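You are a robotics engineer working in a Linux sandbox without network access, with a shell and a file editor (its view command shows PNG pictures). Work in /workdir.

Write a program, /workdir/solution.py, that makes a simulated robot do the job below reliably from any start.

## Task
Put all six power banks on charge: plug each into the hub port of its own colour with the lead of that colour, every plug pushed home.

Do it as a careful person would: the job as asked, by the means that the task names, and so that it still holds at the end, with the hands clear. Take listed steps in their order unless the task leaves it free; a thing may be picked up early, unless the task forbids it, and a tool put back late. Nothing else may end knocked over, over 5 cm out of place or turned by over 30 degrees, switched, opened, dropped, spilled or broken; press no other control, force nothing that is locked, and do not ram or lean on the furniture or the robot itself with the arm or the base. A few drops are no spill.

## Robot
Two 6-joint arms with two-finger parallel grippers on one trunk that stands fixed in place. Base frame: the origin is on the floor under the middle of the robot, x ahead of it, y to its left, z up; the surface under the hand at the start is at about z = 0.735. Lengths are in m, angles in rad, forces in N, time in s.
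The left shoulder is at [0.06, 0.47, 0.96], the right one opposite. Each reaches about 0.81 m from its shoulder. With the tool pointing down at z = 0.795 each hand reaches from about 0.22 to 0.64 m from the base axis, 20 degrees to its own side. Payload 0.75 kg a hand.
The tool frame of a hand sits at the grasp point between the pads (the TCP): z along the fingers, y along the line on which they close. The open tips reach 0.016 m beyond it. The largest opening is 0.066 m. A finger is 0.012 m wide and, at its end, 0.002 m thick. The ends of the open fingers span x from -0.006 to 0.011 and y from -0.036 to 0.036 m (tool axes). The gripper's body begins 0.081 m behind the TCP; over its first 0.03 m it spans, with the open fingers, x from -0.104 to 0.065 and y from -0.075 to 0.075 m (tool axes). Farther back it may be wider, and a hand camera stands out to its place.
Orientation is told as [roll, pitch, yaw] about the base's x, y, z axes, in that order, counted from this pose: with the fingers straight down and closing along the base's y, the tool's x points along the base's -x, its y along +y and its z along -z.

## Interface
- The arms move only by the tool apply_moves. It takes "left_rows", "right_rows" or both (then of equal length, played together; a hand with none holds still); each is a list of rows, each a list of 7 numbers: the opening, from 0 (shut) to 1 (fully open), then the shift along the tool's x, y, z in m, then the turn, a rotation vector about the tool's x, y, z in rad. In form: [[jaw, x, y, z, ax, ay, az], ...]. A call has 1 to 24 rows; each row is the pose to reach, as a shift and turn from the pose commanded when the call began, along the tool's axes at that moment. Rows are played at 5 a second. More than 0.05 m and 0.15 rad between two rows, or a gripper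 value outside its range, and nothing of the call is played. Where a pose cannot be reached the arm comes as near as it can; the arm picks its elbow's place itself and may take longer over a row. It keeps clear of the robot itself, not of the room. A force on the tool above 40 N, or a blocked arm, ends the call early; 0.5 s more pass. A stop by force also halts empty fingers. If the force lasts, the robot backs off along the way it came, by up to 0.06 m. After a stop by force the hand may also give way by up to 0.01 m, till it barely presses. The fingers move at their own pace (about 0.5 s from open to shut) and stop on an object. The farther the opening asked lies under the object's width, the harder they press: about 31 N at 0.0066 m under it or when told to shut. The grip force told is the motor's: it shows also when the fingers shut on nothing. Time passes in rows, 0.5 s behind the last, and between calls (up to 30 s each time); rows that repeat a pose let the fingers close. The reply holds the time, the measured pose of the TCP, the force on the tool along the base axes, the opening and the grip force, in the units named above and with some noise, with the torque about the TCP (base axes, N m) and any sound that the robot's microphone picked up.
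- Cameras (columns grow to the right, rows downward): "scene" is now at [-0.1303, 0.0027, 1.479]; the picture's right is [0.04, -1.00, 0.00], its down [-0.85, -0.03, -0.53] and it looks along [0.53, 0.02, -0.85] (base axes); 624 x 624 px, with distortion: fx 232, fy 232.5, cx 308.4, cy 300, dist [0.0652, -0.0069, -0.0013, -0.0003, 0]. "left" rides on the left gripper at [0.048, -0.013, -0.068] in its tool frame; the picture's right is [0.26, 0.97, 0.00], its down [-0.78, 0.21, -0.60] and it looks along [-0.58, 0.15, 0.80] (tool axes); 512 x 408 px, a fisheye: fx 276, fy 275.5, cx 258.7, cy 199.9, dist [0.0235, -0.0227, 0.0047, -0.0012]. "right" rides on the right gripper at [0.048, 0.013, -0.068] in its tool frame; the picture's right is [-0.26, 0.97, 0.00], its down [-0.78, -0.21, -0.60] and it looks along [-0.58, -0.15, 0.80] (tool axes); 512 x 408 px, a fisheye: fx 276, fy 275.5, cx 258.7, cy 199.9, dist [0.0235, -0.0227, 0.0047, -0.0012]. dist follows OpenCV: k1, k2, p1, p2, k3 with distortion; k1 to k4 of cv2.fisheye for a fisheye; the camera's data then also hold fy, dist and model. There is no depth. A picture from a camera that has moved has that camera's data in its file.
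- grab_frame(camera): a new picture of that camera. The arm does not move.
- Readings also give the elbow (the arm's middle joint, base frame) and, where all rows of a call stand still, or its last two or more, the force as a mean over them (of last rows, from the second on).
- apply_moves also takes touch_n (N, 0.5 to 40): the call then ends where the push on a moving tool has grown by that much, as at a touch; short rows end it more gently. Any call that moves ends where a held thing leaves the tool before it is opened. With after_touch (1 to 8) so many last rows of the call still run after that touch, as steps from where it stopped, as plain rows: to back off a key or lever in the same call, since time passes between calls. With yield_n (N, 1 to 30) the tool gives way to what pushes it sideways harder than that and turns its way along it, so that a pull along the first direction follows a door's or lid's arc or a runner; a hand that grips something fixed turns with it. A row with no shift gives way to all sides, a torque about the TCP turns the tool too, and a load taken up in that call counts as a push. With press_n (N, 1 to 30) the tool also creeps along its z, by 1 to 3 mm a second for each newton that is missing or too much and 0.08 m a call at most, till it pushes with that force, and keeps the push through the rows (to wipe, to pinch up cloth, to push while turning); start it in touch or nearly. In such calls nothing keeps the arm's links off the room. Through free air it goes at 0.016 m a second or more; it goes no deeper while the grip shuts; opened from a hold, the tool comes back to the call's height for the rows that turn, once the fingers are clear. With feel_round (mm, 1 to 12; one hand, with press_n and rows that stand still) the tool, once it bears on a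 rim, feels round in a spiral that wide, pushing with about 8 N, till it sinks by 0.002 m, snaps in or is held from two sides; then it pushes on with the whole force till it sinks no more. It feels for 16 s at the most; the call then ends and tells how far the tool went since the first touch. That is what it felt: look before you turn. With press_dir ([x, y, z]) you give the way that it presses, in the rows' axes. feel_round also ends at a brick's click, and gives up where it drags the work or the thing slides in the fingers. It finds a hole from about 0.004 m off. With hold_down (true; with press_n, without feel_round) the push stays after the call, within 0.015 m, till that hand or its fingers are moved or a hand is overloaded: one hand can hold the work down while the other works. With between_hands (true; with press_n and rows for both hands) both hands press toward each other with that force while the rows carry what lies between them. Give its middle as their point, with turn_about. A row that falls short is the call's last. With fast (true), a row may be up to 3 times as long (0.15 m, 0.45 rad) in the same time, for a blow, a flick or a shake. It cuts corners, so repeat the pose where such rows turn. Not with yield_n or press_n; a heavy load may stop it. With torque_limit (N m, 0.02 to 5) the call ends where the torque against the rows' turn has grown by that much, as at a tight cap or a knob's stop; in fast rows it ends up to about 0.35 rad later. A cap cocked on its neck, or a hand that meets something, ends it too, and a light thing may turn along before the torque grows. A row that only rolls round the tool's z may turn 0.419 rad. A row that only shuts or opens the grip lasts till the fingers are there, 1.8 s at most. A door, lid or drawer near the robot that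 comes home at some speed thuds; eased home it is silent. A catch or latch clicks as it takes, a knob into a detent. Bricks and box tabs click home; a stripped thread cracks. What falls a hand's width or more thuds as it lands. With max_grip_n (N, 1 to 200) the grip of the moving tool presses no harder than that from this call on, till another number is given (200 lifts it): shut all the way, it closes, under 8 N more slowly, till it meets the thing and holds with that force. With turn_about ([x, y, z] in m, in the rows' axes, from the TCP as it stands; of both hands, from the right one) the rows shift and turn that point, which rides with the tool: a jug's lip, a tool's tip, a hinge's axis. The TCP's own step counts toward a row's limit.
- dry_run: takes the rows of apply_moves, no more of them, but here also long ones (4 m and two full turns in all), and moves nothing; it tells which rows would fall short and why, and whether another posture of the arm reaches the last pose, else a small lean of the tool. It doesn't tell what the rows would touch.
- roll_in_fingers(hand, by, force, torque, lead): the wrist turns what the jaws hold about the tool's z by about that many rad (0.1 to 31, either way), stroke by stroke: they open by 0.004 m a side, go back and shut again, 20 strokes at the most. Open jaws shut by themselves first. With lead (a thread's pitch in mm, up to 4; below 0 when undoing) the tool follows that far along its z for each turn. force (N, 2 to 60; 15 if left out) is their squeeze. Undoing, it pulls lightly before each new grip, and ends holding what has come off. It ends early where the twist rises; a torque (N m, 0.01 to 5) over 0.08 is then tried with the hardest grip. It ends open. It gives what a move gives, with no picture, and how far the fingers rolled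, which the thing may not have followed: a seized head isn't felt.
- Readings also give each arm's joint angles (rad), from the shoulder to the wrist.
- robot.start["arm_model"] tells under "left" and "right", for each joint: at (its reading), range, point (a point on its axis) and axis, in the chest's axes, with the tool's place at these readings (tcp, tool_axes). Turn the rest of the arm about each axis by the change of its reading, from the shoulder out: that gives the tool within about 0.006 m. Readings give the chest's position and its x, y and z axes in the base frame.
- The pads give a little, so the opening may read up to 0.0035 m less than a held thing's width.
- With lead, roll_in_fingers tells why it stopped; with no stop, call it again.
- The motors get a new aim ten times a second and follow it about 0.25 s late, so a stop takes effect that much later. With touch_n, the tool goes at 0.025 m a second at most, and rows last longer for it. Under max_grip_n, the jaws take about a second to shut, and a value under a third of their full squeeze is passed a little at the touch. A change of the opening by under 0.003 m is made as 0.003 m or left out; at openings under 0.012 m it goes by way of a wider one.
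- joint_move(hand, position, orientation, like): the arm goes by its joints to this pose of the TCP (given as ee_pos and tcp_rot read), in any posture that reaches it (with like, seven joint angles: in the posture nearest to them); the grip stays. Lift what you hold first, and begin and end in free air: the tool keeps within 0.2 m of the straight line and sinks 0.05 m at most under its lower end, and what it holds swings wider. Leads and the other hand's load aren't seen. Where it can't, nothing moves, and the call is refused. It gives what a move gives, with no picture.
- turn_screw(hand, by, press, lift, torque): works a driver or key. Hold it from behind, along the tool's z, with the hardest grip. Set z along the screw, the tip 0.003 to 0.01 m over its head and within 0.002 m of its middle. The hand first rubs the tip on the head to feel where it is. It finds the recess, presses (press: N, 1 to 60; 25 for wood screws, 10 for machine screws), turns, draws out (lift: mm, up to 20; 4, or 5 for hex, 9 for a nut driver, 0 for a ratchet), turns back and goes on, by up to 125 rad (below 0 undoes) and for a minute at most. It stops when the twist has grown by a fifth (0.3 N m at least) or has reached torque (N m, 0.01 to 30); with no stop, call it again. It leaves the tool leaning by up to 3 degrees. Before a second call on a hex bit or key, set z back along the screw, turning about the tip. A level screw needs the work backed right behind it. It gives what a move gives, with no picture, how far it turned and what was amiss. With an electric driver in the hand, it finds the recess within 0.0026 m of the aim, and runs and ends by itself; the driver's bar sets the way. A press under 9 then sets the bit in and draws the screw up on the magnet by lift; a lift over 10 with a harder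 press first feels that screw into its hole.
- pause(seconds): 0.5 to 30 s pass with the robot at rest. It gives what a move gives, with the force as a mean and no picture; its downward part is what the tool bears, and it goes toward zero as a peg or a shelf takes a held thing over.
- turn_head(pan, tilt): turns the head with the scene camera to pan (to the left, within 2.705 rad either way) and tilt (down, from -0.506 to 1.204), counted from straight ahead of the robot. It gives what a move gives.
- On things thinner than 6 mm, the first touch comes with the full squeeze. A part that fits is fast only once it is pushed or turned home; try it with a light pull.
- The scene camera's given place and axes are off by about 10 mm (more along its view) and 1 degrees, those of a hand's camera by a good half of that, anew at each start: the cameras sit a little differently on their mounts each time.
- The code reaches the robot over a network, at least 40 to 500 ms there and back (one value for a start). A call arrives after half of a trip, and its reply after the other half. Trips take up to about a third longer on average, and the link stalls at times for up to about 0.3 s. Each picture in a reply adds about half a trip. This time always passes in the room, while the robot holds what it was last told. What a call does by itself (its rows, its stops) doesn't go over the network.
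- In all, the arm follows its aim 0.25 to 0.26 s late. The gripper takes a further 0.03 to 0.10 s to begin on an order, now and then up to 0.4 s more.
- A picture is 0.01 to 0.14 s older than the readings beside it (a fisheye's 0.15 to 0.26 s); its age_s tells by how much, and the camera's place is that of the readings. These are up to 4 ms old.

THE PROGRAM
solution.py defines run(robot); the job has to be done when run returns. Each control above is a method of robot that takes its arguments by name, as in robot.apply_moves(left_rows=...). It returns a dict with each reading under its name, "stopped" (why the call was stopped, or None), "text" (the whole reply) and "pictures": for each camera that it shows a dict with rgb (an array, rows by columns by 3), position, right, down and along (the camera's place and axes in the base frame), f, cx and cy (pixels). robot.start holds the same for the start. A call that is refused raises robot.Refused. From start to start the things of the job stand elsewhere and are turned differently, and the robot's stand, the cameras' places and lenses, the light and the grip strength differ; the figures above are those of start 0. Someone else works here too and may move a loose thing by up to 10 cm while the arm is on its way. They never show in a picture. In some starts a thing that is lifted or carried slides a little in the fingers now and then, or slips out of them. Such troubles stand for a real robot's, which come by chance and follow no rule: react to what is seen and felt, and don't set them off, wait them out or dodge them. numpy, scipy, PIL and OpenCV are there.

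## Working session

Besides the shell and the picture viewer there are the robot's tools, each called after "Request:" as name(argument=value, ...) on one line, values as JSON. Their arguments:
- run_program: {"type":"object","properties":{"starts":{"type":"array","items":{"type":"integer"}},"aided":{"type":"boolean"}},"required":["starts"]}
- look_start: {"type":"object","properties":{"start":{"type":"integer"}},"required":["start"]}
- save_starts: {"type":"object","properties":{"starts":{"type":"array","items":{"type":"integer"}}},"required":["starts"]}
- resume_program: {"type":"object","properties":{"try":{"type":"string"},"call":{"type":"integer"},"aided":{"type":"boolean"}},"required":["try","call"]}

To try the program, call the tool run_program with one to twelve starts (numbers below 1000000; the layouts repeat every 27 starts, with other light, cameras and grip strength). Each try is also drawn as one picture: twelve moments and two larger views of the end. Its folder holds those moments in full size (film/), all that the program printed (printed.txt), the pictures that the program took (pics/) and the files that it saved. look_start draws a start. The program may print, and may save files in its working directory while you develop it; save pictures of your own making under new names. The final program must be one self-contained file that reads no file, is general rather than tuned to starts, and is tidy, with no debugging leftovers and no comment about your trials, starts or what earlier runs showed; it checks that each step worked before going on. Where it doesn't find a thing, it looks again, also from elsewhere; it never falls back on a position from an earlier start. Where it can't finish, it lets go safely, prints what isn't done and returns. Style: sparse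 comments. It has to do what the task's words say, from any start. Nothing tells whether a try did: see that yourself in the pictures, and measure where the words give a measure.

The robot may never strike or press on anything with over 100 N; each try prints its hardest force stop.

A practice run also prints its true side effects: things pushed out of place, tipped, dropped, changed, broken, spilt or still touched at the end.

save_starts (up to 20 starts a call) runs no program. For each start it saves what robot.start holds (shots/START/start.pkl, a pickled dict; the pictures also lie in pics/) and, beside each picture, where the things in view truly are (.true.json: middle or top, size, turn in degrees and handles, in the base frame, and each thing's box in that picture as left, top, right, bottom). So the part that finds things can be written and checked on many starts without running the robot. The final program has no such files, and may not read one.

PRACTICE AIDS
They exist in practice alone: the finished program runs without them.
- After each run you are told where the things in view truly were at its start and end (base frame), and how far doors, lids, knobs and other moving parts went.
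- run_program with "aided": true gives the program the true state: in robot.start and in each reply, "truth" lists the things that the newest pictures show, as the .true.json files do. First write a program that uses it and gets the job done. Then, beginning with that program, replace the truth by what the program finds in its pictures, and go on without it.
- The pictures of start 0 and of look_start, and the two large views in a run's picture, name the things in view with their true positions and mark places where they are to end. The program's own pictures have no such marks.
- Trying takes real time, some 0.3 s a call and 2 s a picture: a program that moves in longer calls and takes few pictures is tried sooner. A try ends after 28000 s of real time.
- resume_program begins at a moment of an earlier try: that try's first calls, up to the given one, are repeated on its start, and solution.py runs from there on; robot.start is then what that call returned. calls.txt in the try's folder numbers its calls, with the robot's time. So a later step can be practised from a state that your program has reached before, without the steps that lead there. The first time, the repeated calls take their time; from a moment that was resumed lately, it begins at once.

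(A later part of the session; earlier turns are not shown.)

```bash
cd /workdir; sed -n 236,560p src/g_job.py
```

```text
    def clear_view(self, key):
        return key in self.fresh and self.seen[key].rank > 0.5

    def survey(self):
        for spot in self.viewpoints():
            colours = {key[0] for key in KEYS if key not in self.home and not self.clear_view(key)}
            own = {colour for colour in colours if (colour < 3) == (spot[1] > self.station[1, 3])}
            if own:
                self.glance(spot, 0.17, own)

    def locate(self, keys):
        """Looks for a lead's loose plugs where the first of them should be, and then all over the table."""
        key = keys[0]
        self.fresh -= set(keys)
        self.hint.pop(key[0], None)
        guess = self.guess.get(key, put(self.station, (0, 0.3 if key[0] < 3 else -0.3, 0))[:2])
        spots = sorted(self.viewpoints(), key=lambda spot: norm(spot - guess))
        if len(keys) == 1:
            spots = [spot for spot in spots if norm(spot - (self.station @ port(mate(key)))[:2, 3]) < CORD + 0.05]
        spots, done = [guess - (0.025, 0)] + spots, []
        while spots and not self.clear_view(key) and (len(done) < 4 or not self.fresh & set(keys)):
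            rank, *at = self.hint.get(key[0], (0, 0, 0))
            closer = [at + np.array(shift) for shift in ((-0.015, 0), (-0.04, 0.035), (-0.04, -0.035)) if rank > 0.15]
            closer = [spot for spot in closer if all(norm(spot - other) > 0.025 for other in done)]
            done.append(closer[0] if closer else spots.pop(0))
            self.glance(done[-1], 0.14 if closer or len(done) == 1 else 0.17, {key[0]})
        for key in set(keys) - self.fresh:
            self.seen.pop(key, None)

    # ------------------------------------------------------------ choosing the next step

    def loose(self, colour):
        """A lead's plugs that aren't home, the left one first, so that the other stays on the side that is still free."""
        def cost(key):
            if key not in self.seen:
                return 1
            here, there = (put(inv(self.station) @ self.seen.get(k, self.seen[key]).pose, -0.02 * EX) for k in (key, mate(key)))
            return 0.25 * (here[1] < there[1]) + 0.1 * self.fails[key]
        return sorted((key for key in KEYS if key[0] == colour and key not in self.home), key=cost)

    def queue(self):
        """The unfinished leads from left to right; one that gives much trouble waits till the others are done."""
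        return sorted((colour for colour in range(6) if self.loose(colour) and self.tries[colour] < 30),
                      key=lambda colour: self.snags[colour] // 6 + self.tries[colour] // 15)

    def unplugged(self):
        """The leads that lie on the table with both ends."""
        return [colour for colour in range(6) if all(key[0] != colour for key in self.room().plugs)]

    def footprint(self, colour):
        """Points on the table where a lead lies."""
        keys, plugs = [(colour, WIDE), (colour, NARROW)], self.room().plugs
        if plugs >= set(keys):
            return put(self.station, lattice((-0.13, PORT_Y[colour] - 0.06, 0), (0, PORT_Y[colour] + 0.01, 0), 0.015))
        poses = [self.station @ port(key) if key in plugs else self.seen[key].pose for key in keys if key in plugs or key in self.seen]
        length = 0.04 if colour in self.lines else HAIRPIN
        return np.vstack([put(X, np.outer(np.arange(0.01, -length, -0.01), EX)) for X in poses] + [self.lines.get(colour, np.zeros((0, 3)))])

    def taken(self, colour):
        return np.vstack([np.full((1, 3), 9.0)] + [self.footprint(other) for other in range(6) if other != colour])

    def movable(self):
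        return [colour for colour in self.unplugged() if self.moves[colour] < MOVES - 3]

    def in_lane(self, colour):
        """The other loose leads that lie where this one is to go."""
        gaps = {other: box_gap(put(inv(self.station), self.footprint(other)) * (1, 1, 0), *lane(colour)) for other in self.movable()}
        return [other for other in gaps if other != colour and (gaps[other] < 0.002).any()]

    def neat(self, colour):
        """Whether both plugs of a lead lie flat, side by side and free, and not to the left of their berth."""
        keys = self.loose(colour)
        if not self.fresh >= set(keys):
            return False
        left, right = (inv(self.station) @ self.seen[key].pose for key in keys)
        flat_out = all(abs(heading(X)) < 1.45 and not on_side(X) for X in (left, right)) and (inv(right) @ left)[1, 3] > 0.02
        return flat_out and left[1, 3] < berth(colour)[1] + 0.06 and all(self.seen[key].crowd < 0.08 for key in keys)

    def berthed(self, colour):
        return self.neat(colour) and norm((inv(self.station) @ self.seen[self.loose(colour)[0]].pose)[:2, 3] - berth(colour)) < 0.07

    def plan(self, key):
        """A plug on its side is tipped over as it is put down, each time the other way round if both ways are open."""
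        X, room = self.seen[key].pose, self.room()
        relay = lambda roll: plan_relay(self.arms, key, X, room, np.vstack([self.taken(key[0]), self.footprint(key[0])[-8:]]), roll)
        if on_side(X):
            roll = TIP_OVER * (-1) ** self.tips[key]
            return relay(roll) or relay(-roll)
        direct = plan_direct(self.arms, key, X, room)
        if direct and direct.cost < 1.2:
            return direct
        other = relay(0)
        return other if other and (not direct or other.cost + 0.3 < direct.cost) else direct

    # ------------------------------------------------------------ taking and carrying

    def approach(self, key, plan, X):
        """Brings the open hand near a plug and takes a picture."""
        grip, width = grip_pose(X, key[1], plan.tilt, plan.turned), girth(X, key[1]) + SPARE
        width = 0.04 if clearance([moved(grip, 0.012 * EZ)], 0.04, self.room(key))[0] > 0.008 else width
        self.travel(plan.arm, hover(grip), width, key)
        return shot(plan.arm, 'mid')

    def confirmed(self, key, fit):
        log(' mid %.2f %d' % (fit.share, fit.count), show(fit.pose))  #D
        if fit.share < 0.55 or fit.count < 20:
            raise Snag(f"the {name(key)} is not where it was")
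        return fit.pose

    def pick(self, key, plan, X, back=0.7):
        """Takes a plug that the hand is near, and tells its pose in the tool's axes."""
        arm, kind, width, edgewise = plan.arm, key[1], girth(X, key[1]), on_side(X)
        above = lambda height: moved(grip_pose(X, kind, plan.tilt, plan.turned, back), height * EZ)
        arm.move(above(0.024), above(0.012))
        pic = shot(arm, 'near')
        fit = fit_plug(pic, key, X, (0.003, 0.003, 0.003, 0.04, 0.05, 0.04), [X, nudged(pic, key, X)])
        log(' near %.2f %d' % (fit.share, fit.count), show(fit.pose), back)  #D
        if fit.share < 0.5 or on_side(fit.pose) != edgewise:
            raise Snag(f"lost sight of the {name(key)}")
        X = fit.pose
        arm.settle(above(0.01), 0.0015, 0.008, jaw=width + SPARE)
        arm.settle(above(0), 0.001, 0.007, step=0.005)
        log(' down', gap(above(0), arm.tool)[:3] * 1e3, arm.force)  #D
        pic = shot(arm, 'open')
        fit = fit_plug(pic, key, X, (0.0012, 0.001, 0.001, 0.02, 0.02, 0.02))
        if fit.share < 0.55:
            fit = fit_plug(pic, key, nudged(pic, key, X), (0.002, 0.001, 0.0015, 0.02, 0.02, 0.04))
        hold = inv(arm.tool) @ righted(fit.pose if fit.share > 0.55 else X)
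        arm.open_to(0)
        log(' open %.2f %d' % (fit.share, fit.count), show(hold), 'width', arm.width, arm.grip)  #D
        if not -0.003 < arm.width - width < -0.0002:
            raise Snag(f"missed the {name(key)}")
        self.gripped, self.grip_width = level_hold(hold, kind), arm.width
        return self.gripped

    def check_grip(self, arm, key):
        if arm.width < self.grip_width - 0.0025:
            self.guess[key] = arm.tool[:2, 3]
            raise Snag(f"the {name(key)} slipped out of the fingers")

    def carry(self, key, plan, hold):
        arm, loose = plan.arm, mate(key) not in self.home
        start = arm.tool @ hold
        way = carry_way(arm, key, hold, start, plan.goal, self.room()) or [moved(arm.tool, 0.012 * EZ)] + plan.way[1:]
        try:
            arm.move(*way[:-1], step=0.015, touch_n=GUARD)
        finally:
            self.guess[key] = arm.tool[:2, 3]
            self.lines.pop(key[0], None)
            if loose:
                self.guess[mate(key)] = towed(self.guess.get(mate(key), start[:2, 3]), [T @ hold for T in way[:-1]], key[1])
        self.check_grip(arm, key)
        log(' carried', arm.force, arm.width)  #D

    def lay_down(self, arm, key, hold, X):
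        arm.settle(moved(X @ inv(hold), 0.003 * EZ), 0.002, step=0.012)
        self.offered.discard(key)
        self.release(arm)
        self.guess[key] = X[:2, 3]

    def release(self, arm):
        arm.open_to(arm.width + 0.011)
        self.back_off(arm)

    def take_cord(self, arm, colour, stretch, grip):
        """Grips a stretch of cord; tells by how much it lay off its expected place."""
        self.travel(arm, moved(grip, 0.03 * EZ), 0.03)
        pic, grid = shot(arm, 'hover'), np.array([(a, b, 0) for a, b in product(np.linspace(-0.025, 0.025, 51), repeat=2)])
        shown = pic.lookup(cv2.GaussianBlur(cv2.dilate(pic.maps[colour], np.ones((3, 3))), (0, 0), 2), pic.pixels(stretch + grid[:, None])).mean(1)
        k = (shown - 5 * np.linalg.norm(grid, axis=1)).argmax()
        if shown[k] < 0.4:
            raise Snag(f"the {COLOURS[colour]} cord is not where it was")
        # A leaning hand keeps the cord by its lower finger; the upper one would pass over it.
        grip = moved(grip, grid[k] + grip[:3, 1] * (1, 1, 0) * np.clip(0.016 * grip[2, 1], -0.004, 0.004))
        arm.settle(moved(grip, 0.02 * EZ), 0.002, 0.01, jaw=CORD_JAW)
        arm.move(moved(grip, (0.007 + abs(grip[2, 1]) * CORD_JAW / 2) * EZ), step=0.005)
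        for depth, width in ((0.012, 0.016), (0.003, 0.008), (0.003, 0)):
            arm.sink(depth)
            arm.open_to(width)
        log('  tug shift %.0f,%.0f %.2f width %.1f' % (*grid[k, :2] * 1e3, shown[k], arm.width * 1e3), gap(grip, arm.tool)[:3] * 1e3, arm.force)  #D
        arm.move(moved(arm.tool, 0.006 * EZ))
        if not THREAD < arm.width < 0.0045:
            raise Snag(f"missed the {COLOURS[colour]} cord")
        return grid[k]

    def study(self, colour, enough=lambda: False):
        """Looks at a loose lead as a whole; gives the picture and the line of its cord."""
        keys, best = [(colour, WIDE), (colour, NARROW)], (None, ())
        for shift in ((-0.02, 0), (-0.05, 0.04), (-0.05, -0.04)):
            if not self.seen.keys() & keys:
                self.locate(keys)
            if not self.seen.keys() & keys:
                raise Snag(f"did not find the {COLOURS[colour]} lead")
            spot = self.footprint(colour).mean(0)[:2] + shift
            self.fresh -= set(keys)
            self.lines.pop(colour, None)
            pic = self.glance(spot, 0.17, self.unplugged())
            plugs = [(self.seen[key].pose, key[1]) for key in keys if key in self.fresh]
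            if not plugs:
                self.locate(keys)
                continue
            line, whole = lead_line(pic, colour, plugs, self.edge)
            log('  line', COLOURS[colour], len(line), whole)  #D
            SHOTS[-1]['line'] = line  #D
            if whole:
                self.lines[colour] = line
            if whole or enough():
                return pic, line
            best = max(best, (pic, line), key=lambda view: len(view[1]))
        return best

    def shift(self, colour, pic, line, direct=None, waiting=()):
        """Moves a loose lead toward its berth, or first a lead that lies on it; tells whether it found a way.

        direct: a plan for plugging it in from where it lies, for the case that it can't be laid any nearer.
        """
        if len(line) < middle(line) + 5:
            return False
        top = lying_on(pic, colour, line, [other for other in self.movable() if other not in (colour, *waiting)])
        if top is not None: log('NOTE', COLOURS[top], 'lies on', COLOURS[colour])  #D
        if top is not None and self.shift(top, *self.study(top), None, (colour, *waiting)):
            return True
        before = self.queue()[:self.queue().index(colour)] if colour in self.queue() else self.queue()
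        taken = np.vstack([self.taken(colour)] + [put(self.station, lattice(*lane(other), 0.015)) for other in before])
        crowd = cord_crowding([pic], line) + np.random.default_rng(sum(self.tries.values())).random(len(line)) * min(0.1 * self.misses[colour], 0.3)
        ferries = top is None and self.misses[colour] % 3 < 2
        plan = ferries and plan_ferry(self.arms, line, crowd, *places(self.arms, colour, self.room(), taken), self.room())
        key, off = self.loose(colour)[0], lambda X: norm((inv(self.station) @ X)[:2, 3] - berth(colour))
        if direct and off(self.seen[key].pose) < (off(plan[3]) + 0.06 if plan else 0.2):
            self.bring(key, direct)
            return True
        pull = plan or self.plan_pull(colour, line[middle(line)])
        if pull:
            self.moves[colour] += 1
            self.misses[colour] += 1
            self.ferry(colour, line, *plan) if plan else self.bring(*pull)
            self.misses[colour] = 0
        return bool(pull)

    def plan_pull(self, colour, bend):
        """The plug by which to pull a lead a little way, and the plan for it."""
        poses = {key: self.seen[key].pose for key in self.loose(colour) if key in self.fresh}
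        plans = [(key, plan_draw(self.arms, key, X, poses.get(mate(key), X), bend, self.room(), self.taken(colour))) for key, X in poses.items()]
        plans = [(key, plan) for key, plan in plans if plan and not on_side(poses[key]) and self.seen[key].crowd < 0.15]
        for key, plan in plans: log('NOTE draw', name(key), '%.2f %.2f' % (plan.cost, self.seen[key].crowd), (plan.goal - poses[key])[:2, 3] * 1e3, 'bend', bend * 1e3)  #D
        return min(plans, key=lambda pull: pull[1].cost + 10 * self.seen[pull[0]].crowd + self.fails[pull[0]], default=None)

    def ferry(self, colour, line, arm, i, way, spot):
        log('FERRY', COLOURS[colour], arm.hand, i, (inv(self.station) @ spot)[:2, 3] * 1e3, '%.0f' % (heading(inv(self.station) @ spot) / DEG))  #D
        self.take_cord(arm, colour, line[i - 8:i + 9], way[0])
        self.lines.pop(colour, None)
        arm.move(moved(arm.tool, 0.1 * EZ), step=0.015, touch_n=GUARD)
        arm.move(*way[1:3], step=0.02, rest=3)
        arm.move(*way[3:], step=0.01)
        slipped = arm.width < THREAD
        self.release(arm)
        self.last = (colour, WIDE)  #D
        for key, y in (((colour, WIDE), 0.028), ((colour, NARROW), -0.028)):
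            self.seen[key], self.guess[key], self.fails[key] = Sighting(spot @ pose(y * EY), 0, 0), put(spot, y * EY)[:2], 0
            self.fresh.discard(key)
        if slipped:
            raise Snag(f"the {COLOURS[colour]} lead slipped out of the fingers")

    def find_cord(self, key):
        """Pictures of a lead, its cord's line from this plug's end on, and how many points at the start are only guessed."""
        colour, kind = key
        from_mate = mate(key) in self.home and (key not in self.fresh or self.tugs[key] % 2)
        if from_mate:
            X = self.station @ port(mate(key))
            starts, ways = [boot_end(X, 1 - kind)], [-X[:3, 0]]
            front = put(self.station, (-0.06, port(mate(key))[1, 3], 0))[:2]
            spot = front + np.clip((self.guess.get(key, front) - front) / 2, -0.05, 0.05)
        elif key in self.fresh:
            X = self.seen[key].pose
            starts, ways, spot = [boot_end(X, kind)], [-X[:3, 0]], put(X, -0.08 * EX)[:2]
        elif colour in self.hint:
            spot = np.array(self.hint[colour][1:])
            ways = [rot(a * EZ)[0] for a in np.arange(24) * 15 * DEG]
            starts = [np.r_[spot, CORD_Z] + 0.015 * way for way in ways]
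        else:
            raise Snag(f"did not find the {name(key)}")
        spot = spot + np.random.default_rng(self.tugs[key]).uniform(-0.01, 0.01, 2) * min(self.tugs[key] - 1, 3)
        pics = [self.view(spot + shift, 0.17, 'cord') for shift in ((-0.02, 0.055), (0.02, 0), (-0.02, -0.055), (-0.06, 0))]
        line = follow_cord(pics, colour, starts, ways, CORD if from_mate else 0.7 * CORD, self.edge)
        log('  cord', 'from mate' * from_mate, len(line), put(inv(self.station), line[::5]).round(3).tolist())  #D
        if len(line) < (32 if from_mate and self.tugs[key] < 4 else 8):
            raise Snag(f"could not follow the {COLOURS[colour]} cord")
        if not from_mate:
            return pics, line, 0
        guessed = round(CORD / LINK) + 1 - len(line)
        return pics, np.r_[line, line[-1] + np.outer(np.arange(1, guessed + 1), (line[-1] - line[-4]) * (1, 1, 0) / 3)][::-1], guessed

    def tug(self, key):
        """Draws a plug that can't be gripped out into the open, by its cord."""
        self.tugs[key] += 1
        pics, line, guessed = self.find_cord(key)
        crowd = cord_crowding(pics, line) + np.random.default_rng(self.tugs[key]).random(len(line)) * min(0.3 * (self.tugs[key] - 1), 1)
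        crowd[:guessed + 1] = np.inf
        plan = plan_tug(self.arms, key, line, self.room(), self.taken(key[0]), crowd)
        if plan is None:
            raise Snag(f"found no grip on the {COLOURS[key[0]]} cord")
        arm, i, way = plan
        log('TUG', name(key), arm.hand, i, show(inv(self.station) @ way[0]), 'by', (way[-1] - way[0])[:3, 3] * 1e3)  #D
        shift = self.take_cord(arm, key[0], line[max(i - 3, 0):i + 4], way[0])
        way = [moved(T, shift) for T in way]
        arm.move(*way[1:], step=0.006, touch_n=GUARD)
        shot(arm, 'tugged')  #D
        self.release(arm)
        self.guess[key] = line[0, :2] + (way[-1] - way[0])[:2, 3]
        self.fails[key] = 0

    # ------------------------------------------------------------ plugging in

    def fit_hold(self, pic, arm, key, hold):
        """The plug's pose between the pads; where it doesn't fit well, a wider search shows whether it has slid."""
        X, last, hidden = arm.tool @ self.gripped, arm.tool @ hold, pic.hidden
        pic.hidden = finger_shadow(pic, arm.mount, arm.width, 0, (np.sign(arm.mount[1, 3]),))
        fit = kept = fit_plug(pic, key, X, (0.0012, 0.0003, 0.0012, 0.01, 0.05, 0.01), [last])
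        if kept.share < 0.72:
            pivot = last @ pose(-0.7 * BODY[key[1]][0] * EX)
            starts = [pivot @ twist((x, 0, z, 0, pitch, 0)) @ inv(pivot) @ last for x, z, pitch in SLIPS]
            slid = fit_plug(pic, key, X, (0.004, 0.0003, 0.003, 0.01, 0.2, 0.01), starts)
            if slid.merit > kept.merit + 6:
                fit, self.gripped = slid, level_hold(inv(arm.tool) @ slid.pose, key[1])
        pic.hidden = hidden
```

```bash
cd /workdir; cat src/e_room.py src/f_plan.py
```

```text
# ---------------------------------------------------------------- room for the hand

HUB = (((0, -0.186, -0.02), (0.161, 0.186, 0.057)), ((0.04, -0.18, 0.05), (0.161, 0.18, 0.092)))
PLATFORM = ((-1, -1, 0.6), (0.171, 1, 0.83))
BALLS = np.array([(x, side * y, z, radius) for side in (1, -1) for x, y, z, radius in (
    (0.005, 0.034, 0.01, 0.009), (0.001, 0.034, -0.02, 0.022), (0.009, 0.045, -0.051, 0.024), (0.004, 0.06, -0.086, 0.022),
    (0.053, 0.012, -0.082, 0.013), (-0.085, 0, -0.1, 0.03), (0, 0, -0.14, 0.04))])
Room = namedtuple("Room", "station plugs edge")


def lattice(lo, hi, spacing):
    return np.stack(np.meshgrid(*(np.linspace(a, b, int((b - a) / spacing) + 2) for a, b in zip(lo, hi))), -1).reshape(-1, 3)


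def hand_points(width):
    """Points on the fingers, and points on the rest of the hand, in the tool's axes."""
    fingers = [finger_corner(width, side, which, z) for side in (1, -1) for which in ("front", "back", "front out", "back out")
               for z in np.linspace(TIP, -0.03, 6)]
    roots = lattice((-0.025, -width / 2 - 0.028, -0.06), (0.024, width / 2 + 0.028, -0.035), 0.02)
    bar = lattice((-0.04, -0.075, -0.15), (0.04, 0.075, -0.081), 0.03)
    spine = lattice((-0.104, -0.035, -0.17), (0.07, 0.035, -0.081), 0.035)
    camera = lattice((0.035, -0.035, -0.08), (0.07, 0.035, -0.06), 0.025)
    return np.array(fingers), np.vstack([roots, bar, spine, camera])


def box_gap(P, lo, hi):
    return np.linalg.norm(np.maximum(np.maximum(lo - P, P - hi), 0), axis=-1) + np.minimum(np.maximum(lo - P, P - hi).max(-1), 0)


def body_gap(poses):
    """For each tool pose, the distance of the fully open hand from the robot's platform and the feet of its arms."""
    P = put_all(poses, BALLS[:, :3])
    foot = np.hypot(P[..., 0] - 0.06, abs(P[..., 1]) - 0.47) - np.interp(P[..., 2], (0.855, 0.96), (0.115, 0.065))
    return (np.minimum(box_gap(P, *PLATFORM), foot) - BALLS[:, 3]).min(1)


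def plug_box(key):
    """The room that a plug in its port takes, down to what lies under it."""
    (x, y, z), (length, width, height) = port(key)[:3, 3], BODY[key[1]]
    return (x - length - BOOT[0] - 0.008, y - width / 2, z - 0.04), (x, y + width / 2, z + height / 2)


def clearance(poses, width, room):
    """For each tool pose, the hand's distance from the hub and its plugs, and but for the fingers from the table."""
    fingers, rest = (put_all(np.array(poses), P) for P in hand_points(width))
    points = np.concatenate([fingers, rest], 1)
    local = put(inv(room.station), points)
    gaps = [box_gap(local, *box).min(1) for box in HUB + tuple(map(plug_box, room.plugs))]
    return np.min(gaps + [rest[..., 2].min(1) - TABLE], 0)


# ---------------------------------------------------------------- choosing grips and ways

CARRY = 0.08
STAND_OFF = 0.02
TILTS = (0.45, 0.55, 0.35, 0.65, 0.25, 0.12, 0.0)
SPARE = 0.012
HAIRPIN = 0.15
CORD_JAW = 0.024
LAYING = ((0.15, 0.26), (0.15, 0.16), (0.085, 0.13), (0.06, 0.11), (0.035, 0.085), (0.008, 0.045), (0, 0.015))
Plan = namedtuple("Plan", "cost arm tilt turned goal docks way", defaults=[None])


def grip_pose(X, kind, tilt, turned=False, back=0.7):
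    """The tool's pose for taking a plug, the fingertips just clear of what it lies on; a roll is met halfway."""
    at = flat(*put(X, -back * BODY[kind][0] * EX), heading(X)) @ twist((0, 0, 0, np.arcsin(righted(X)[2, 1]) / 2, 0, 0))
    return at @ upright((0.005 * np.sin(tilt) - 0.003) * EZ, np.pi * turned, tilt) @ pose(-TIP * EZ)


def hover(grip):
    return moved(grip, 0.018 * EZ) @ pose(-0.032 * EZ)


def usual_hold(kind, tilt, turned=False):
    return inv(grip_pose(pose(), kind, tilt, turned))


def effort(arm, poses, width, room):
    """The cost of working at each pose; infinite where the arm or the hand has too little room."""
    cost = arm.strain(poses) ** 2
    near = np.flatnonzero(cost < 0.72)
    gaps = np.zeros(len(cost))
    if len(near):
        gaps[near] = clearance(np.array(poses)[near], width, room)
    return np.where(gaps > 0.005, cost + ramp(gaps, 0.012, 0.005) * 0.5, np.inf)


def passable(arm, poses, width, room, margin):
    path = trace([poses[0], *poses], 0.015, 0.06)
    strain, gaps = arm.strain(path), clearance(path, width, room)
    return strain.max() < max(1, strain[0] + 0.05) and gaps.min() > min(margin, gaps[0] - 0.002, gaps[-1] - 0.002)


def eased(arm, T, height):
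    """The pose with its fingertips at least so high, drawn toward the shoulder or pushed from it where that is needed."""
    T = moved(T, max(0, TABLE + height + TIP - T[2, 3]) * EZ)
    inward = np.r_[arm.points[1][:2] - T[:2, 3], 0]
    options = [moved(T, t * inward / norm(inward)) for t in (0, 0.015, 0.03, 0.06, -0.03, -0.06)]
    return options[np.maximum(arm.strain(options), 0.6).argmin()]


def at_ease(arm, T):
    away = T[:2, 3] - arm.points[1][:2]
    return eased(arm, upright(T[:3, 3], np.arctan2(away[1], away[0]), 0), 0.15)


def free_way(arm, goal, width, room):
    """A way for the empty hand that stays above the leads."""
    here = arm.tool
    up, over = eased(arm, here, 0.13), eased(arm, goal, 0.13)
    ways = [[up, over, goal], [up, at_ease(arm, up), over, goal], [up, at_ease(arm, over), over, goal],
            [up, at_ease(arm, up), at_ease(arm, over), over, goal]]
    if norm(gap(here, goal)[:2]) < 0.03:
        ways.insert(0, [goal])
    return next((way for way in ways if passable(arm, [here] + way, width, room, 0.012)), None)


def carry_way(arm, key, hold, start, end, room):
    """Tool poses that draw a lead low and sideways along the front of the hub, so that its other end stays on the table."""
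    a, b, width = inv(room.station) @ start, inv(room.station) @ end, BODY[key[1]][1]
    slide = [X @ inv(hold) for X in (start, moved(start, 0.012 * EZ), moved(end, 0.012 * EZ), end)]
    if b[2, 3] < 0.02 and norm(gap(a, b)[:3]) < 0.075 and passable(arm, slide, width, room, 0.008):
        return slide[1:]
    spots = [a[:2, 3]]
    if a[0, 3] > -0.035 and abs(a[1, 3]) > 0.18:
        spots.append(np.array([-0.045, np.sign(a[1, 3]) * 0.24]))
    sidelong = key[1] == WIDE and 0.02 < b[2, 3] and 0.02 < b[1, 3] - a[1, 3] < 0.2 and all(other[0] <= key[0] for other in room.plugs)
    spots.append(np.array([min(b[0, 3], -0.045), b[1, 3] - min(0.04, b[1, 3] - a[1, 3]) * sidelong]))
    lengths = np.cumsum([0] + [norm(q - p) + 1e-6 for p, q in zip(spots, spots[1:])])
    marks = np.unique(np.r_[min(0.04, lengths[-1] / 3), lengths[1:], max(lengths[-1] - 0.07, lengths[-1] * 2 / 3)])
    points = np.c_[np.interp(marks, lengths, [p[0] for p in spots]), np.interp(marks, lengths, [p[1] for p in spots])]
    share = marks / lengths[-1]
    even = heading(a) + (heading(b) - heading(a)) * share
    ahead = np.sign(b[1, 3] - a[1, 3]) * np.minimum(1, 3 * np.minimum(share, 1 - share) + 0.5 * (share < 1) * (share > 0.5))
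    for veer in (1.0, 0.5, 0) if mate(key) not in room.plugs and abs(b[1, 3] - a[1, 3]) > 0.15 else (0,):
        for dip in (0, 0.2, 0.4):
            plugs = [room.station @ flat(x, y, max(CARRY - 0.04 * sidelong, b[2, 3]), yaw + veer * turn) @ pose(R=rot((0, dip * (t < 1) * np.sign(-hold[0, 0]), 0)))
                     for (x, y), yaw, turn, t in zip(points, even, ahead, share)]
            way = [X @ inv(hold) for X in [moved(start, 0.02 * EZ)] + plugs + [end]]
            if passable(arm, [start @ inv(hold)] + way, width, room, 0.008):
                return way
    return None


def towed(spot, poses, kind):
    """About where a lead's other plug comes to lie when this one is carried through the poses."""
    for X in trace(poses, 0.02, 0.2):
        lead = put(X, -(BODY[kind][0] + 0.05) * EX)[:2]
        spot = lead + (spot - lead) * min(1, 0.19 / norm(spot - lead))
    return spot


def stand_off(key, station):
    return station @ port(key) @ pose(-(BLADE[key[1]][0] + STAND_OFF) * EX)


def dock_effort(arm, key, hold, room):
    poses = [stand_off(key, room.station) @ inv(hold), room.station @ port(key) @ inv(hold)]
    return arm.strain(poses).max() ** 2 if np.isfinite(effort(arm, poses[:1], BODY[key[1]][1], room)[0]) and arm.strain(poses[1:])[0] < 0.85 else np.inf


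def grips(arms, key, X, room, turned=False):
    poses = [grip_pose(X, key[1], tilt, turned) for tilt in TILTS]
    for arm in arms:
        costs = effort(arm, poses, girth(X, key[1]) + SPARE, room) + np.where(arm.strain([hover(T) for T in poses]) < 0.95, 0, np.inf)
        yield from ((cost, arm, tilt) for cost, tilt in zip(costs, TILTS) if np.isfinite(cost))


def with_way(plans, key, X, room):
    """The cheapest of the plans for which there is a way to carry the plug."""
    for plan in sorted((plan for plan in plans if np.isfinite(plan.cost)), key=lambda plan: plan.cost):
        way = carry_way(plan.arm, key, usual_hold(key[1], plan.tilt, plan.turned), righted(X), plan.goal, room)
        if way:
            return plan._replace(way=way)
    return None


def plan_direct(arms, key, X, room):
    """One grip from the table to the port."""
    docking = lambda arm, tilt: 2 * dock_effort(arm, key, usual_hold(key[1], tilt), room) + 6 * (tilt - 0.45) ** 2
    return with_way([Plan(cost + docking(arm, tilt), arm, tilt, False, stand_off(key, room.station), True)
                     for cost, arm, tilt in grips(arms, key, X, room)], key, X, room)


def onward(arms, key, spots, room):
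    """For each pose of a plug on the table, the cost of taking it from there to its port."""
    cost = np.full(len(spots), np.inf)
    for arm, tilt in product(arms, TILTS):
        hold = usual_hold(key[1], tilt)
        docking = 2 * dock_effort(arm, key, hold, room) + 6 * (tilt - 0.45) ** 2
        if np.isfinite(docking):
            cost = np.minimum(cost, docking + 1.5 * effort(arm, spots @ inv(hold), BODY[key[1]][1] + SPARE, room))
    return cost


def plan_relay(arms, key, X, room, taken, roll):
    """A move to a free place on the table from which one grip reaches the port; the plug is put down with this roll."""
    kind, width = key[1], BODY[key[1]][1] + SPARE
    grid = np.array([(x, y, yaw) for x in np.arange(-0.14, -0.035, 0.02) for y in np.arange(-0.34, 0.35, 0.02) for yaw in np.linspace(-1.5, 1.5, 7)])
    spots = np.array([room.station @ flat(x, y, BODY[kind][2] / 2, yaw) for x, y, yaw in grid])
    along = put_all(spots, np.outer([0.01, -0.02, -0.045], EX))
    free = np.linalg.norm(along[:, :, None, :2] - taken[None, None, :, :2], axis=-1).min((1, 2))
    cost = 3 * ramp(free, 0.045, 0.015) + 0.15 * grid[:, 2] ** 2 + 3 * np.linalg.norm(spots[:, :2, 3] - X[:2, 3], axis=1)
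    cost += 2 * ramp(along[:, :, 0].min(1), room.edge + 0.05, room.edge + 0.015)
    ok = along[:, :, 0].min(1) > room.edge + 0.012
    if mate(key) in room.plugs:
        ok &= np.linalg.norm(along[:, 2] - put(room.station @ port(mate(key)), -0.06 * EX), axis=1) < 0.2
    spots, cost = spots[ok], cost[ok] + onward(arms, key, spots[ok], room)
    ok = np.isfinite(cost)
    spots, cost, options = spots[ok] @ twist((0, 0, 0.01 * abs(roll), roll, 0, 0)), cost[ok], []
    for turned in (False, True) if len(spots) else ():
        for first, arm, tilt in grips(arms, key, X, room, turned):
            total = cost + first + turned + (tilt - 0.35) ** 2 + effort(arm, spots @ inv(usual_hold(kind, tilt, turned)), width, room)
            options += [Plan(total[k], arm, tilt, turned, spots[k], False) for k in np.argsort(total)[:4]]
    return with_way(options, key, X, room)


def berth(colour):
    """Where a lead's plugs should lie before they are plugged in: clear of the loop that the lead before it makes."""
    return np.array([-0.05, PORT_Y[colour] - 0.09])


def lane(colour):
    """The room in front of the hub that a lead needs while it is plugged in."""
    return (-0.21, berth(colour)[1] - 0.04, 0), (0, PORT_Y[colour] + 0.01, 0)


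def places(arms, colour, room, taken):
    """The best free places for a lead, as poses of the point between its plugs, each with a cost."""
    grid = np.array(list(product(np.arange(-0.095, 0.25, 0.015), berth(colour)[1] + np.arange(-0.72, 0.72, 0.015), np.linspace(-0.9, 1.2, 8))))
    spots = room.station @ twists(np.c_[grid[:, :2], np.zeros((len(grid), 3)), grid[:, 2]])
    points = put_all(spots, np.array([(x, y, 0) for x in np.linspace(0.01, -HAIRPIN, 7) for y in (-0.028, 0.028)]))
    free = KDTree(taken[:, :2]).query(points[..., :2])[0]
    from_hub = box_gap(put(inv(room.station), points), *HUB[0]).min(1)
    depth = points[:, :6, 0].min(1) - room.edge
    cost = 10 * np.linalg.norm(grid[:, :2] - berth(colour), axis=1) + grid[:, 2] ** 2 + 3 * ramp(free[:, :6].min(1), 0.04, 0.01)
    cost += ramp(free.min(1), 0.03, 0) + ramp(from_hub, 0.04, 0.01) + 2 * ramp(depth, 0.05, 0.02)
    ok = (free[:, :6].min(1) > 0.012) & (from_hub > np.where(grid[:, 0] < -0.03, 0.018, 0.05)) & (depth > 0.02)
    ok &= (abs(points[..., 1] - room.station[1, 3]).max(1) < 0.5) & (points[..., 0].min(1) > PLATFORM[1][0] - 0.013)
    # A lead that is left short of its berth has to lie where the right hand can take it on.
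    short, bends = grid[:, 1] > berth(colour)[1] + 0.04, points[:, -2:].mean(1)
    cost += short * 3 * (ramp(np.linalg.norm((bends - arms[1].points[1])[:, :2], axis=1), 0.55, 0.68) + ramp(bends[:, 0], 0.27, 0.23))
    best = np.concatenate([np.flatnonzero(among)[np.argsort(cost[among])[:count]] for among, count in ((ok & ~short, 400), (ok & short, 120))])
    spots, cost = spots[best], cost[best]
    for kind, y in ((WIDE, 0.028), (NARROW, -0.028)) if len(best) else ():
        cost += 0.6 * np.minimum(onward(arms, (colour, kind), spots @ pose((0, y, BODY[kind][2] / 2)), room), 1.5)
    return spots, cost


def cord_grip(line, i, turn, tilt, lean):
    """The tool's pose for taking a cord at a point of its line, leaning along the cord by `tilt` and across it by `lean`."""
    along = line[i - 2] - line[i + 2]
    tips = flat(*line[i, :2], max(line[i, 2] - 0.01, TABLE - 0.002), np.arctan2(along[1], along[0]))
    return tips @ pose(R=rot(lean * EX)) @ upright((0, 0, 0), turn, tilt) @ pose(-TIP * EZ)


def ferry_ways(arm, turn, line, i, spots, costs, room):
    """Ways to ferry a lead with this grip, each with its cost and its spot; the hand may lean otherwise at the end."""
    ahead = across(line)[i] * np.sign(across(line)[i] @ (line.mean(0) - line[i]))
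    bend = flat(*line[i, :2], TABLE, np.arctan2(ahead[1], ahead[0]))
    leans = np.array(list(product((0, 0.3, -0.3, 0.55, -0.55, 0.8, 1.0), (0, 0.25, -0.25, 0.45, -0.45))))
    grips = np.array([cord_grip(line, i, turn, *lean) for lean in leans])
    first = effort(arm, grips, CORD_JAW, room) + np.maximum(arm.strain(pose(LAYING[0][1] * EZ) @ grips), 0.5) ** 4
    first = np.where(leans[:, 0] < 0.6, first + leans ** 2 @ (1.5, 6), np.inf)
    for lean, H in zip(leans, inv(bend) @ grips) if np.isfinite(first).any() else ():
        joined = first + ((leans - lean) ** 2).sum(1)
        G, poses = grips[joined.argmin()], np.array([spots @ pose((x - HAIRPIN, 0, z)) @ H for x, z in LAYING])
        strains = np.array([arm.strain(stage) for stage in poses])
        for early in range(4):
            end = len(LAYING) - early
            total = costs + joined.min() + strains[:end].max(0) ** 2 + 0.3 * lean @ lean + 0.1 * early ** 2
            ok = np.flatnonzero(strains[:end].max(0) < 0.88)
            ok = ok[np.argsort(total[ok])[:40]]
            for k in ok[clearance(poses[end - 1, ok], 0.014, room) > 0.01][:2] if len(ok) else ():
                yield total[k], [G, moved(G, LAYING[0][1] * EZ), *poses[:end, k]], spots[k]


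def plan_ferry(arms, line, crowd, spots, costs, room):
    """Lifts a lead by the middle of its cord till it hangs, and lays it out with its plugs at one of the spots.

    crowd: a cost for each point of the line.  Gives the arm, the point's number, the tool's poses and the spot.
    """
    holds = sorted((crowd[i] + 0.06 * (i - middle(line)) ** 2, i) for i in range(middle(line) - 2, middle(line) + 3) if line[i, 0] > room.edge - 0.04)
    for own, i in holds if len(spots) else ():
        options = [(cost, arm, way, spot) for arm, turn in product(arms, (0, np.pi)) if own < 0.9
                   for cost, way, spot in ferry_ways(arm, turn, line, i, spots, costs, room)]
        for cost, arm, way, spot in sorted(options, key=lambda option: option[0]):
            if passable(arm, way, 0.004, room, 0.008):
                log('  ferry cost %.2f' % (own + cost), arm.hand, i - middle(line), len(way), show(inv(room.station) @ spot), 'lean %.2f' % way[0][2, 1])  #D
                return arm, i, way, spot
    return None


def plan_draw(arms, key, X, other, bend, room, taken):
    """A short pull on a plug that brings the middle of its cord into the open, away from the robot and the table's edge."""
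    kind, along = key[1], put(X, -BODY[key[1]][0] * EX) - bend
    along = along * (1, 1, 0) / norm(along[:2])
    pulls = np.array([d * rot(a * EZ) @ along for d in (0.03, 0.045, 0.06) for a in np.linspace(-0.9, 0.9, 7)])
    spots, bends = np.array([moved(X, pull) for pull in pulls]), bend + 0.7 * np.outer(pulls @ along, along)
    body, tree = put_all(spots, np.outer([0.01, -0.015, -0.04], EX)), KDTree(taken[:, :2])
    free = KDTree(np.r_[taken[:, :2], put(other, np.outer([0.01, -0.015, -0.04], EX))[:, :2]]).query(body[..., :2])[0].min(1)
    cost = 3 * ramp(free, 0.035, 0.015) + 2 * ramp(tree.query(bends[:, :2])[0], 0.025, 0.005) + 10 * (X - other)[:3, 3] @ along
    cost += 30 * np.maximum(max(room.edge, PLATFORM[1][0] + 0.08) - bends[:, 0], 0) + ((pulls - np.outer(pulls @ along, along)) ** 2).sum(1) * 300
    cost[(free < 0.012) | (body[..., 0].min(1) < room.edge + 0.02) | (box_gap(put(inv(room.station), body), *HUB[0]).min(1) < 0.012)] = np.inf
    options = []
    for first, arm, tilt in grips(arms, key, X, room):
        total = cost + first + (tilt - 0.35) ** 2 + effort(arm, spots @ inv(usual_hold(kind, tilt)), BODY[kind][1] + SPARE, room)
        options.append(Plan(total.min(), arm, tilt, False, spots[total.argmin()], False))
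    return with_way(options, key, X, room)


def plan_brace(arm, key, station):
    """The pose for pressing on a bank, as near to the hub's middle as the other hand at the port allows."""
    spots = [station @ upright((x, y, BANK_TOP), -arm.side * turn, tilt) @ pose(-TIP * EZ)
             for y in sorted(BANK_Y, key=abs) if (y - port(key)[1, 3]) * arm.side > 0.16
             for x in (0.09, 0.07) for turn in (0.5, 0.8) for tilt in (0.45, 0.6)]
    costs = [max(arm.strain([T, moved(T, 0.04 * EZ)]).max(), 0.5) + 0.003 * k for k, T in enumerate(spots)]
    return spots[np.argmin(costs)] if spots and min(costs) < 0.95 else None


def plan_tug(arms, key, line, room, taken, crowd):
    """Where to take a cord, and where to draw it so that the plug at the line's start comes to lie in the open.

    crowd: a cost for each point of the line.  Gives the arm, the point's number and the tool's poses.
    """
    options, boxes = [], [HUB[0]] + [plug_box(other) for other in room.plugs]
    pulls = np.array([(d * np.cos(a), d * np.sin(a), 0) for d in (0.04, 0.07, 0.1) for a in np.arange(24) * 15 * DEG])
    for i in range(3, min(len(line) - 2, 30)):
        along, rod = line[i - 2] - line[i + 2], line[i] - line[0]
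        if abs(along[2]) > 0.6 * norm(along) or line[i, 2] < TABLE or np.isinf(crowd[i]):
            continue
        ends = line[i] + pulls
        trail = (line[0] - ends) * (1, 1, 0)
        trail /= np.linalg.norm(trail, axis=1, keepdims=True) + 1e-9
        plug = (ends + (norm(rod) + 0.015) * trail) * (1, 1, 0) + CORD_Z * EZ
        gaps = np.min([box_gap(put(inv(room.station), plug), *box) for box in boxes], 0)
        free = np.linalg.norm(plug[:, None, :2] - taken[None, :, :2], axis=-1).min(1)
        cost = 3 * ramp(gaps, 0.06, 0) + ramp(free, 0.04, 0.01) + 3 * ramp(plug[:, 0], room.edge + 0.05, room.edge)
        cost += 0.5 * (1 - trail @ room.station[:3, 0]) + 6 * i * LINK + crowd[i]
        ok = pulls @ rod > 0.2 * np.linalg.norm(pulls, axis=1) * norm(rod)
        if mate(key) in room.plugs:
            ok &= np.linalg.norm(ends - boot_end(room.station @ port(mate(key)), 1 - key[1]), axis=1) < CORD - i * LINK - 0.025
        for k in np.flatnonzero(ok)[np.argsort(cost[ok])[:4]]:
            for arm in arms:
                for turn, tilt, lean in product((0, np.pi), (0.3, 0, 0.55), (0, 0.35, -0.35)):
                    G = cord_grip(line, i, turn, tilt, lean)
                    way = [G, moved(G, 0.006 * EZ), moved(G, 0.7 * pulls[k] + 0.006 * EZ), moved(G, pulls[k] + (CORD_Z + 0.012 - put(G, TIP * EZ)[2]) * EZ)]
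                    strain = arm.strain(way).max()
                    if strain < 0.85:
                        options.append((cost[k] + strain ** 2 + abs(lean), arm, i, way))
    for _, arm, i, way in sorted(options, key=lambda option: option[0]):
        if clearance(way[:1], 0.02, room)[0] > 0.006 and clearance(way[-1:], 0.016, room)[0] > 0.015 and passable(arm, way, 0.004, room, 0.008):
            return arm, i, way
    return None
```

```bash
cd /workdir; cat src/a_base.py; cat summ.py t_stop.py t_play.py ed.py
```

```text
"""Puts six power banks on charge: each lead's wide plug into the hub, its narrow plug into the bank."""
from collections import Counter, namedtuple
from contextlib import contextmanager
from itertools import product

import cv2
import numpy as np
from scipy.ndimage import gaussian_filter1d, map_coordinates
from scipy.spatial import KDTree
from scipy.spatial.transform import Rotation

MM = 0.001
DEG = np.pi / 180
TABLE = 0.735
COLOURS = ("red", "yellow", "green", "blue", "pink", "white")
WHITE = 5
DOWN = np.diag([-1.0, 1.0, -1.0])
EX, EY, EZ = np.eye(3)


# ---------------------------------------------------------------- geometry

def pose(p=(0, 0, 0), R=None):
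    T = np.eye(4)
    T[:3, 3] = p
    if R is not None:
        T[:3, :3] = R
    return T


def rot(v):
    return cv2.Rodrigues(np.array(v, float))[0]


def rotvec(R):
    return Rotation.from_matrix(R[:3, :3]).as_rotvec()


def inv(T):
    return pose(-T[:3, :3].T @ T[:3, 3], T[:3, :3].T)


def put(T, X):
    return np.asarray(X, float) @ T[:3, :3].T + T[:3, 3]


def twist(x):
    return pose(x[:3], rot(x[3:6]))


def untwist(T):
    return np.r_[T[:3, 3], rotvec(T)]


def flat(x, y, z, yaw):
    return pose((x, y, z), rot((0, 0, yaw)))


def moved(T, by):
    return pose(T[:3, 3] + by, T[:3, :3])


def heading(T):
    return np.arctan2(T[1, 0], T[0, 0])


def corners(lo, hi):
    return np.array([(x, y, z) for x in (lo[0], hi[0]) for y in (lo[1], hi[1]) for z in (lo[2], hi[2])])


def wrap(a):
    return (a + np.pi) % (2 * np.pi) - np.pi


def norm(v):
    return float(np.linalg.norm(v))


def ramp(v, lo, hi):
    return np.clip((v - lo) / (hi - lo), 0, 1)


# ---------------------------------------------------------------- pictures

class Picture:
    def __init__(self, data):
        self.rgb = np.asarray(data["rgb"]).astype(np.float32)
        self.h, self.w = self.rgb.shape[:2]
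        self.f = np.array([data["f"], data.get("fy", data["f"])])
        self.c = np.array([data["cx"], data["cy"]])
        self.k = np.r_[np.asarray(data.get("dist", ()), float), np.zeros(5)][:5]
        self.fisheye = data.get("model") == "fisheye"
        u, _, v = np.linalg.svd(np.array([data["right"], data["down"], data["along"]], float).T)
        self.told = pose(data["position"], u @ v)
        self.cam = self.told
        self.hidden = np.zeros((self.h, self.w), bool)
        self._maps = None

    def project(self, X):
        """Pixels of points given in the camera's axes."""
        k = self.k
        if self.fisheye:
            r = np.hypot(X[..., 0], X[..., 1]) + 1e-12
            t = np.arctan2(r, X[..., 2])
            s = np.minimum(t * t, 2.0)
            xy = X[..., :2] * (t * (1 + s * (k[0] + s * (k[1] + s * (k[2] + s * k[3])))) / r)[..., None]
        else:
            z = np.maximum(X[..., 2], 1e-3)
            a, b = X[..., 0] / z, X[..., 1] / z
            s = np.minimum(a * a + b * b, 5.0)
            g = 1 + s * (k[0] + s * (k[1] + s * k[4]))
            xy = np.stack([a * g + 2 * k[2] * a * b + k[3] * (s + 2 * a * a),
                           b * g + k[2] * (s + 2 * b * b) + 2 * k[3] * a * b], -1)
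        return xy * self.f + self.c

    def rays(self, uv):
        """Directions in the base frame that the pixels of a fisheye look along."""
        xy = (np.asarray(uv, float) - self.c) / self.f
        r = np.linalg.norm(xy, axis=-1, keepdims=True) + 1e-12
        t, k = r, self.k
        for _ in range(5):
            s = t * t
            t = r / (1 + s * (k[0] + s * (k[1] + s * (k[2] + s * k[3]))))
        return np.concatenate([xy / r * np.sin(t), np.cos(t)], -1) @ self.cam[:3, :3].T

    def pixels(self, X):
        return self.project(put(inv(self.cam), X))

    def inside(self, uv, margin=2):
        ok = (uv > margin).all(-1) & (uv[..., 0] < self.w - 1 - margin) & (uv[..., 1] < self.h - 1 - margin)
        if self.fisheye:
            ok &= np.linalg.norm(uv - self.c, axis=-1) < 0.555 * self.w - margin
        return ok

    def lookup(self, image, uv):
        u = np.clip(np.rint(uv[..., 0]).astype(int), 0, self.w - 1)
        v = np.clip(np.rint(uv[..., 1]).astype(int), 0, self.h - 1)
        return image[..., v, u]

    def outline(self, corners, grow=0):
        """The pixels that a convex body covers."""
        t = np.linspace(0, 1, 9)[:, None, None, None]
        P = put(inv(self.cam), (corners[:, None] * t + corners[None] * (1 - t)).reshape(-1, 3))
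        mask = np.zeros((self.h, self.w), np.uint8)
        P = P[P[:, 2] > 0.002]
        if len(P):
            cv2.fillConvexPoly(mask, cv2.convexHull(np.rint(8 * self.project(P)).astype(np.int32)), 1, shift=3)
        return cv2.dilate(mask, cv2.getStructuringElement(cv2.MORPH_ELLIPSE, (2 * grow + 1,) * 2)) > 0

    def sees(self, uv, margin=2):
        return self.inside(uv, margin) & ~self.lookup(self.hidden, uv)

    @property
    def maps(self):
        """How much each pixel looks like each colour, judged against the table's wood."""
        if self._maps is None:
            rgb = cv2.GaussianBlur(self.rgb, (0, 0), 0.7)
            log = np.log(rgb + 8)
            a, b = log[..., 0] - log[..., 1], log[..., 2] - log[..., 1]
            wood = (a > 0.02) & (a < 0.3) & (b < -0.08) & (b > -0.4) & (rgb[..., 1] > 110)
            if wood.sum() > 200:
                wood &= rgb[..., 1] >= np.percentile(rgb[..., 1][wood], 40)
                a0, b0, blue = np.median(a[wood]), np.median(b[wood]), np.median(rgb[..., 2][wood])
            else:
                a0, b0, blue = 0.14, -0.21, 150.0
            a, b = a - a0, b - b0
            hue, strength = np.degrees(np.arctan2(b, a)), np.hypot(a, b)
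            lit = ramp(rgb.max(-1), 35, 55)
            maps = [ramp(abs((hue - mid + 180) % 360 - 180), half + 8, half) * ramp(strength, lo, 1.6 * lo) * lit
                    for mid, half, lo in ((3, 14, 0.3), (-90, 20, 0.28), (-155, 20, 0.25), (123, 17, 0.36), (48, 18, 0.2))]
            table = ((abs(a) < 0.1) & (b < 0.06) & (b > -0.15) & (rgb[..., 2] > 0.3 * blue)).astype(np.float32)
            shade = (cv2.blur(table * rgb[..., 2], (41, 41)) + 0.1 * blue) / (cv2.blur(table, (41, 41)) + 0.1)
            fringe = cv2.dilate(maps[COLOURS.index("blue")], np.ones((5, 5)))
            maps.append(ramp(b, 0.09, 0.15) * ramp(strength, 0.5, 0.4) * ramp(a, 0.08, 0.02)
                        * ramp(rgb[..., 2] / np.minimum(shade, blue), 0.62, 0.87) * (1 - fringe))
            self._maps = np.array(maps, np.float32)
        return self._maps

    def from_above(self, image, xs, ys, z):
        """The image as it falls on a level plane; rows follow x and columns y."""
        X, Y = np.meshgrid(xs, ys, indexing="ij")
        uv = self.pixels(np.stack([X, Y, np.full_like(X, z)], -1)).astype(np.float32)
        return cv2.remap(image, uv[..., 0], uv[..., 1], cv2.INTER_LINEAR), self.sees(uv)
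import sys,re,glob
def summ(f,only=False):
    out=[]; line=''; al=0; pushes=[]; gl=0
    def flush():
        nonlocal line,al,pushes
        if al: line+=' al%d'%al; al=0
        if pushes: line+=' push<%s,%s>%s'%(pushes[-1][0],pushes[-1][1],'*' if any(p[2] for p in pushes) else ''); pushes=[]
    for l in open(f):
        calls=re.findall(r'\[(\d+)\]',l); t=re.sub(r'^(\[\d+\])+','',l).strip()
        if calls: n=calls[-1]
        if t.startswith('PLAN'):
            m=re.match(r'PLAN (\w+) (\w+) plug cost (\S+) (\w+) (\S+) (\w+) (dock|\S)',t); line+='[%s] %s%s c%s %s %s%s%s:'%(n,m[2][0],m[1][0].upper(),m[3],m[4][0],m[5],' T'*(m[6]=='True'),'' if m[7]=='dock' else ' RELAY')
        elif t.startswith(('mid','near','open')): line+=' '+t[0]+(t.split()[1][1:] if t.split()[1][0]=='0' else '1')
        elif re.match(r'al\d',t):
            if pushes: flush()
            al+=1
        elif t.startswith('push'):
            m=re.match(r'push (\S+) \[ *(\S+)',t); pushes.append((m[1],m[2],'snap' in t))
        elif t.startswith('seat'):
            flush(); m=re.search(r'p (\d+) (\S+) \[ *(\S+)',t); line+=' seat(%s,%s,%s)'%(m[1],m[2],m[3])
        elif t.startswith(('HOME','STEP')):
            flush(); w=t.split(); out.append(line+' '+w[0]+' '+w[2][0]+w[1][0].upper()); line=''
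        elif t.startswith('EDGE') or 'ing again' in t or 'Traceback' in t or 'Error' in t or t.startswith('NOTE'):
            flush(); out.append(line+' !! [%s] '%n+t.replace('; trying again','')); line=''
        elif t.startswith(('TUG','AGAIN')): w=t.split(); line+='[%s] %s %s%s %s'%(n,w[0],w[2][0],w[1][0].upper(),' '.join(w[4:6]))
        elif t.startswith('FERRY'): line+='[%s] '%n+re.sub(r'\.\d?| (?= )','',t)
        elif t.startswith('line'): line+=' L'+t.split()[2]+t.split()[3][0]+' '
        elif t.startswith('tug'): line+=' '+' '.join(t.split()[2:6])
        elif t.startswith('CHECKED'): out.append(line+' '+t); line=''
        elif t.startswith('SHORT'): flush(); line+=' '+t[:70]
        elif t.startswith('RESULT'): out.append(t)
        if 'SLID' in t: line+=' SLID'
    for l in out:
        if not only or not re.search(r'^( L\w+ )*\[\d+\] \w\w c\S+ \w \S+: m\S+ n\S+ o\S+ al\d push<[^>]*>\* seat\([^)]*\) HOME',l): print(l)
if __name__=='__main__':
    only='-q' in sys.argv
    for a in sys.argv[1:]:
        for d in sorted(glob.glob('runs/'+a+('*' if '_' not in a else ''))): print('==',d[5:]); summ(d+'/printed.txt',only)
from dev import *
np.set_printoptions(precision=1,linewidth=250)
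for r in sys.argv[1:]:
  for d in sorted(glob.glob('runs/'+r+'*')):
    P=pickle.load(open(d+'/plays.pkl','rb'))
    for k,p in enumerate(P):
        if any('stopped in' in t for t in p['text']):
            print(d)
            for p in P[max(k-6,0):k+2]: print(' ',p['n'],p['hand'][0],'read',p['read'][:3,3]*1e3,'z',p['read'][:3,2]*100,'y',p['read'][:3,1]*100,'aim',p['last'][-1][:3,3]*1e3,'F',p['force'],[t[:60] for t in p['text'] if 'so far' not in t])
from dev import *
P=pickle.load(open(sorted(glob.glob('runs/'+sys.argv[1]+'*'))[0]+'/plays.pkl','rb'))
lo,hi=int(sys.argv[2]),int(sys.argv[3])
np.set_printoptions(precision=1,linewidth=250)
for p in P:
    if lo<=p['n']<=hi: print(p['n'],p['hand'][0],'read',p['read'][:3,3]*1e3,'z',p['read'][:3,2]*100,'aim',p['last'][-1][:3,3]*1e3,'F',p['force'],'q',np.array(p['raw'])*57.3,'lag',p['lag']*1e3)
def sub(f,a,b,cnt=1):
    f='/workdir/src/'+f+'.py'; s=open(f).read(); assert a in s,(f,a); open(f,'w').write(s.replace(a,b) if cnt==0 else s.replace(a,b,cnt))
def cut(f,a,b,new):
    f='/workdir/src/'+f+'.py'; s=open(f).read(); i=s.index(a); j=s.index(b,i) if b else len(s); open(f,'w').write(s[:i]+new+s[j:])
```

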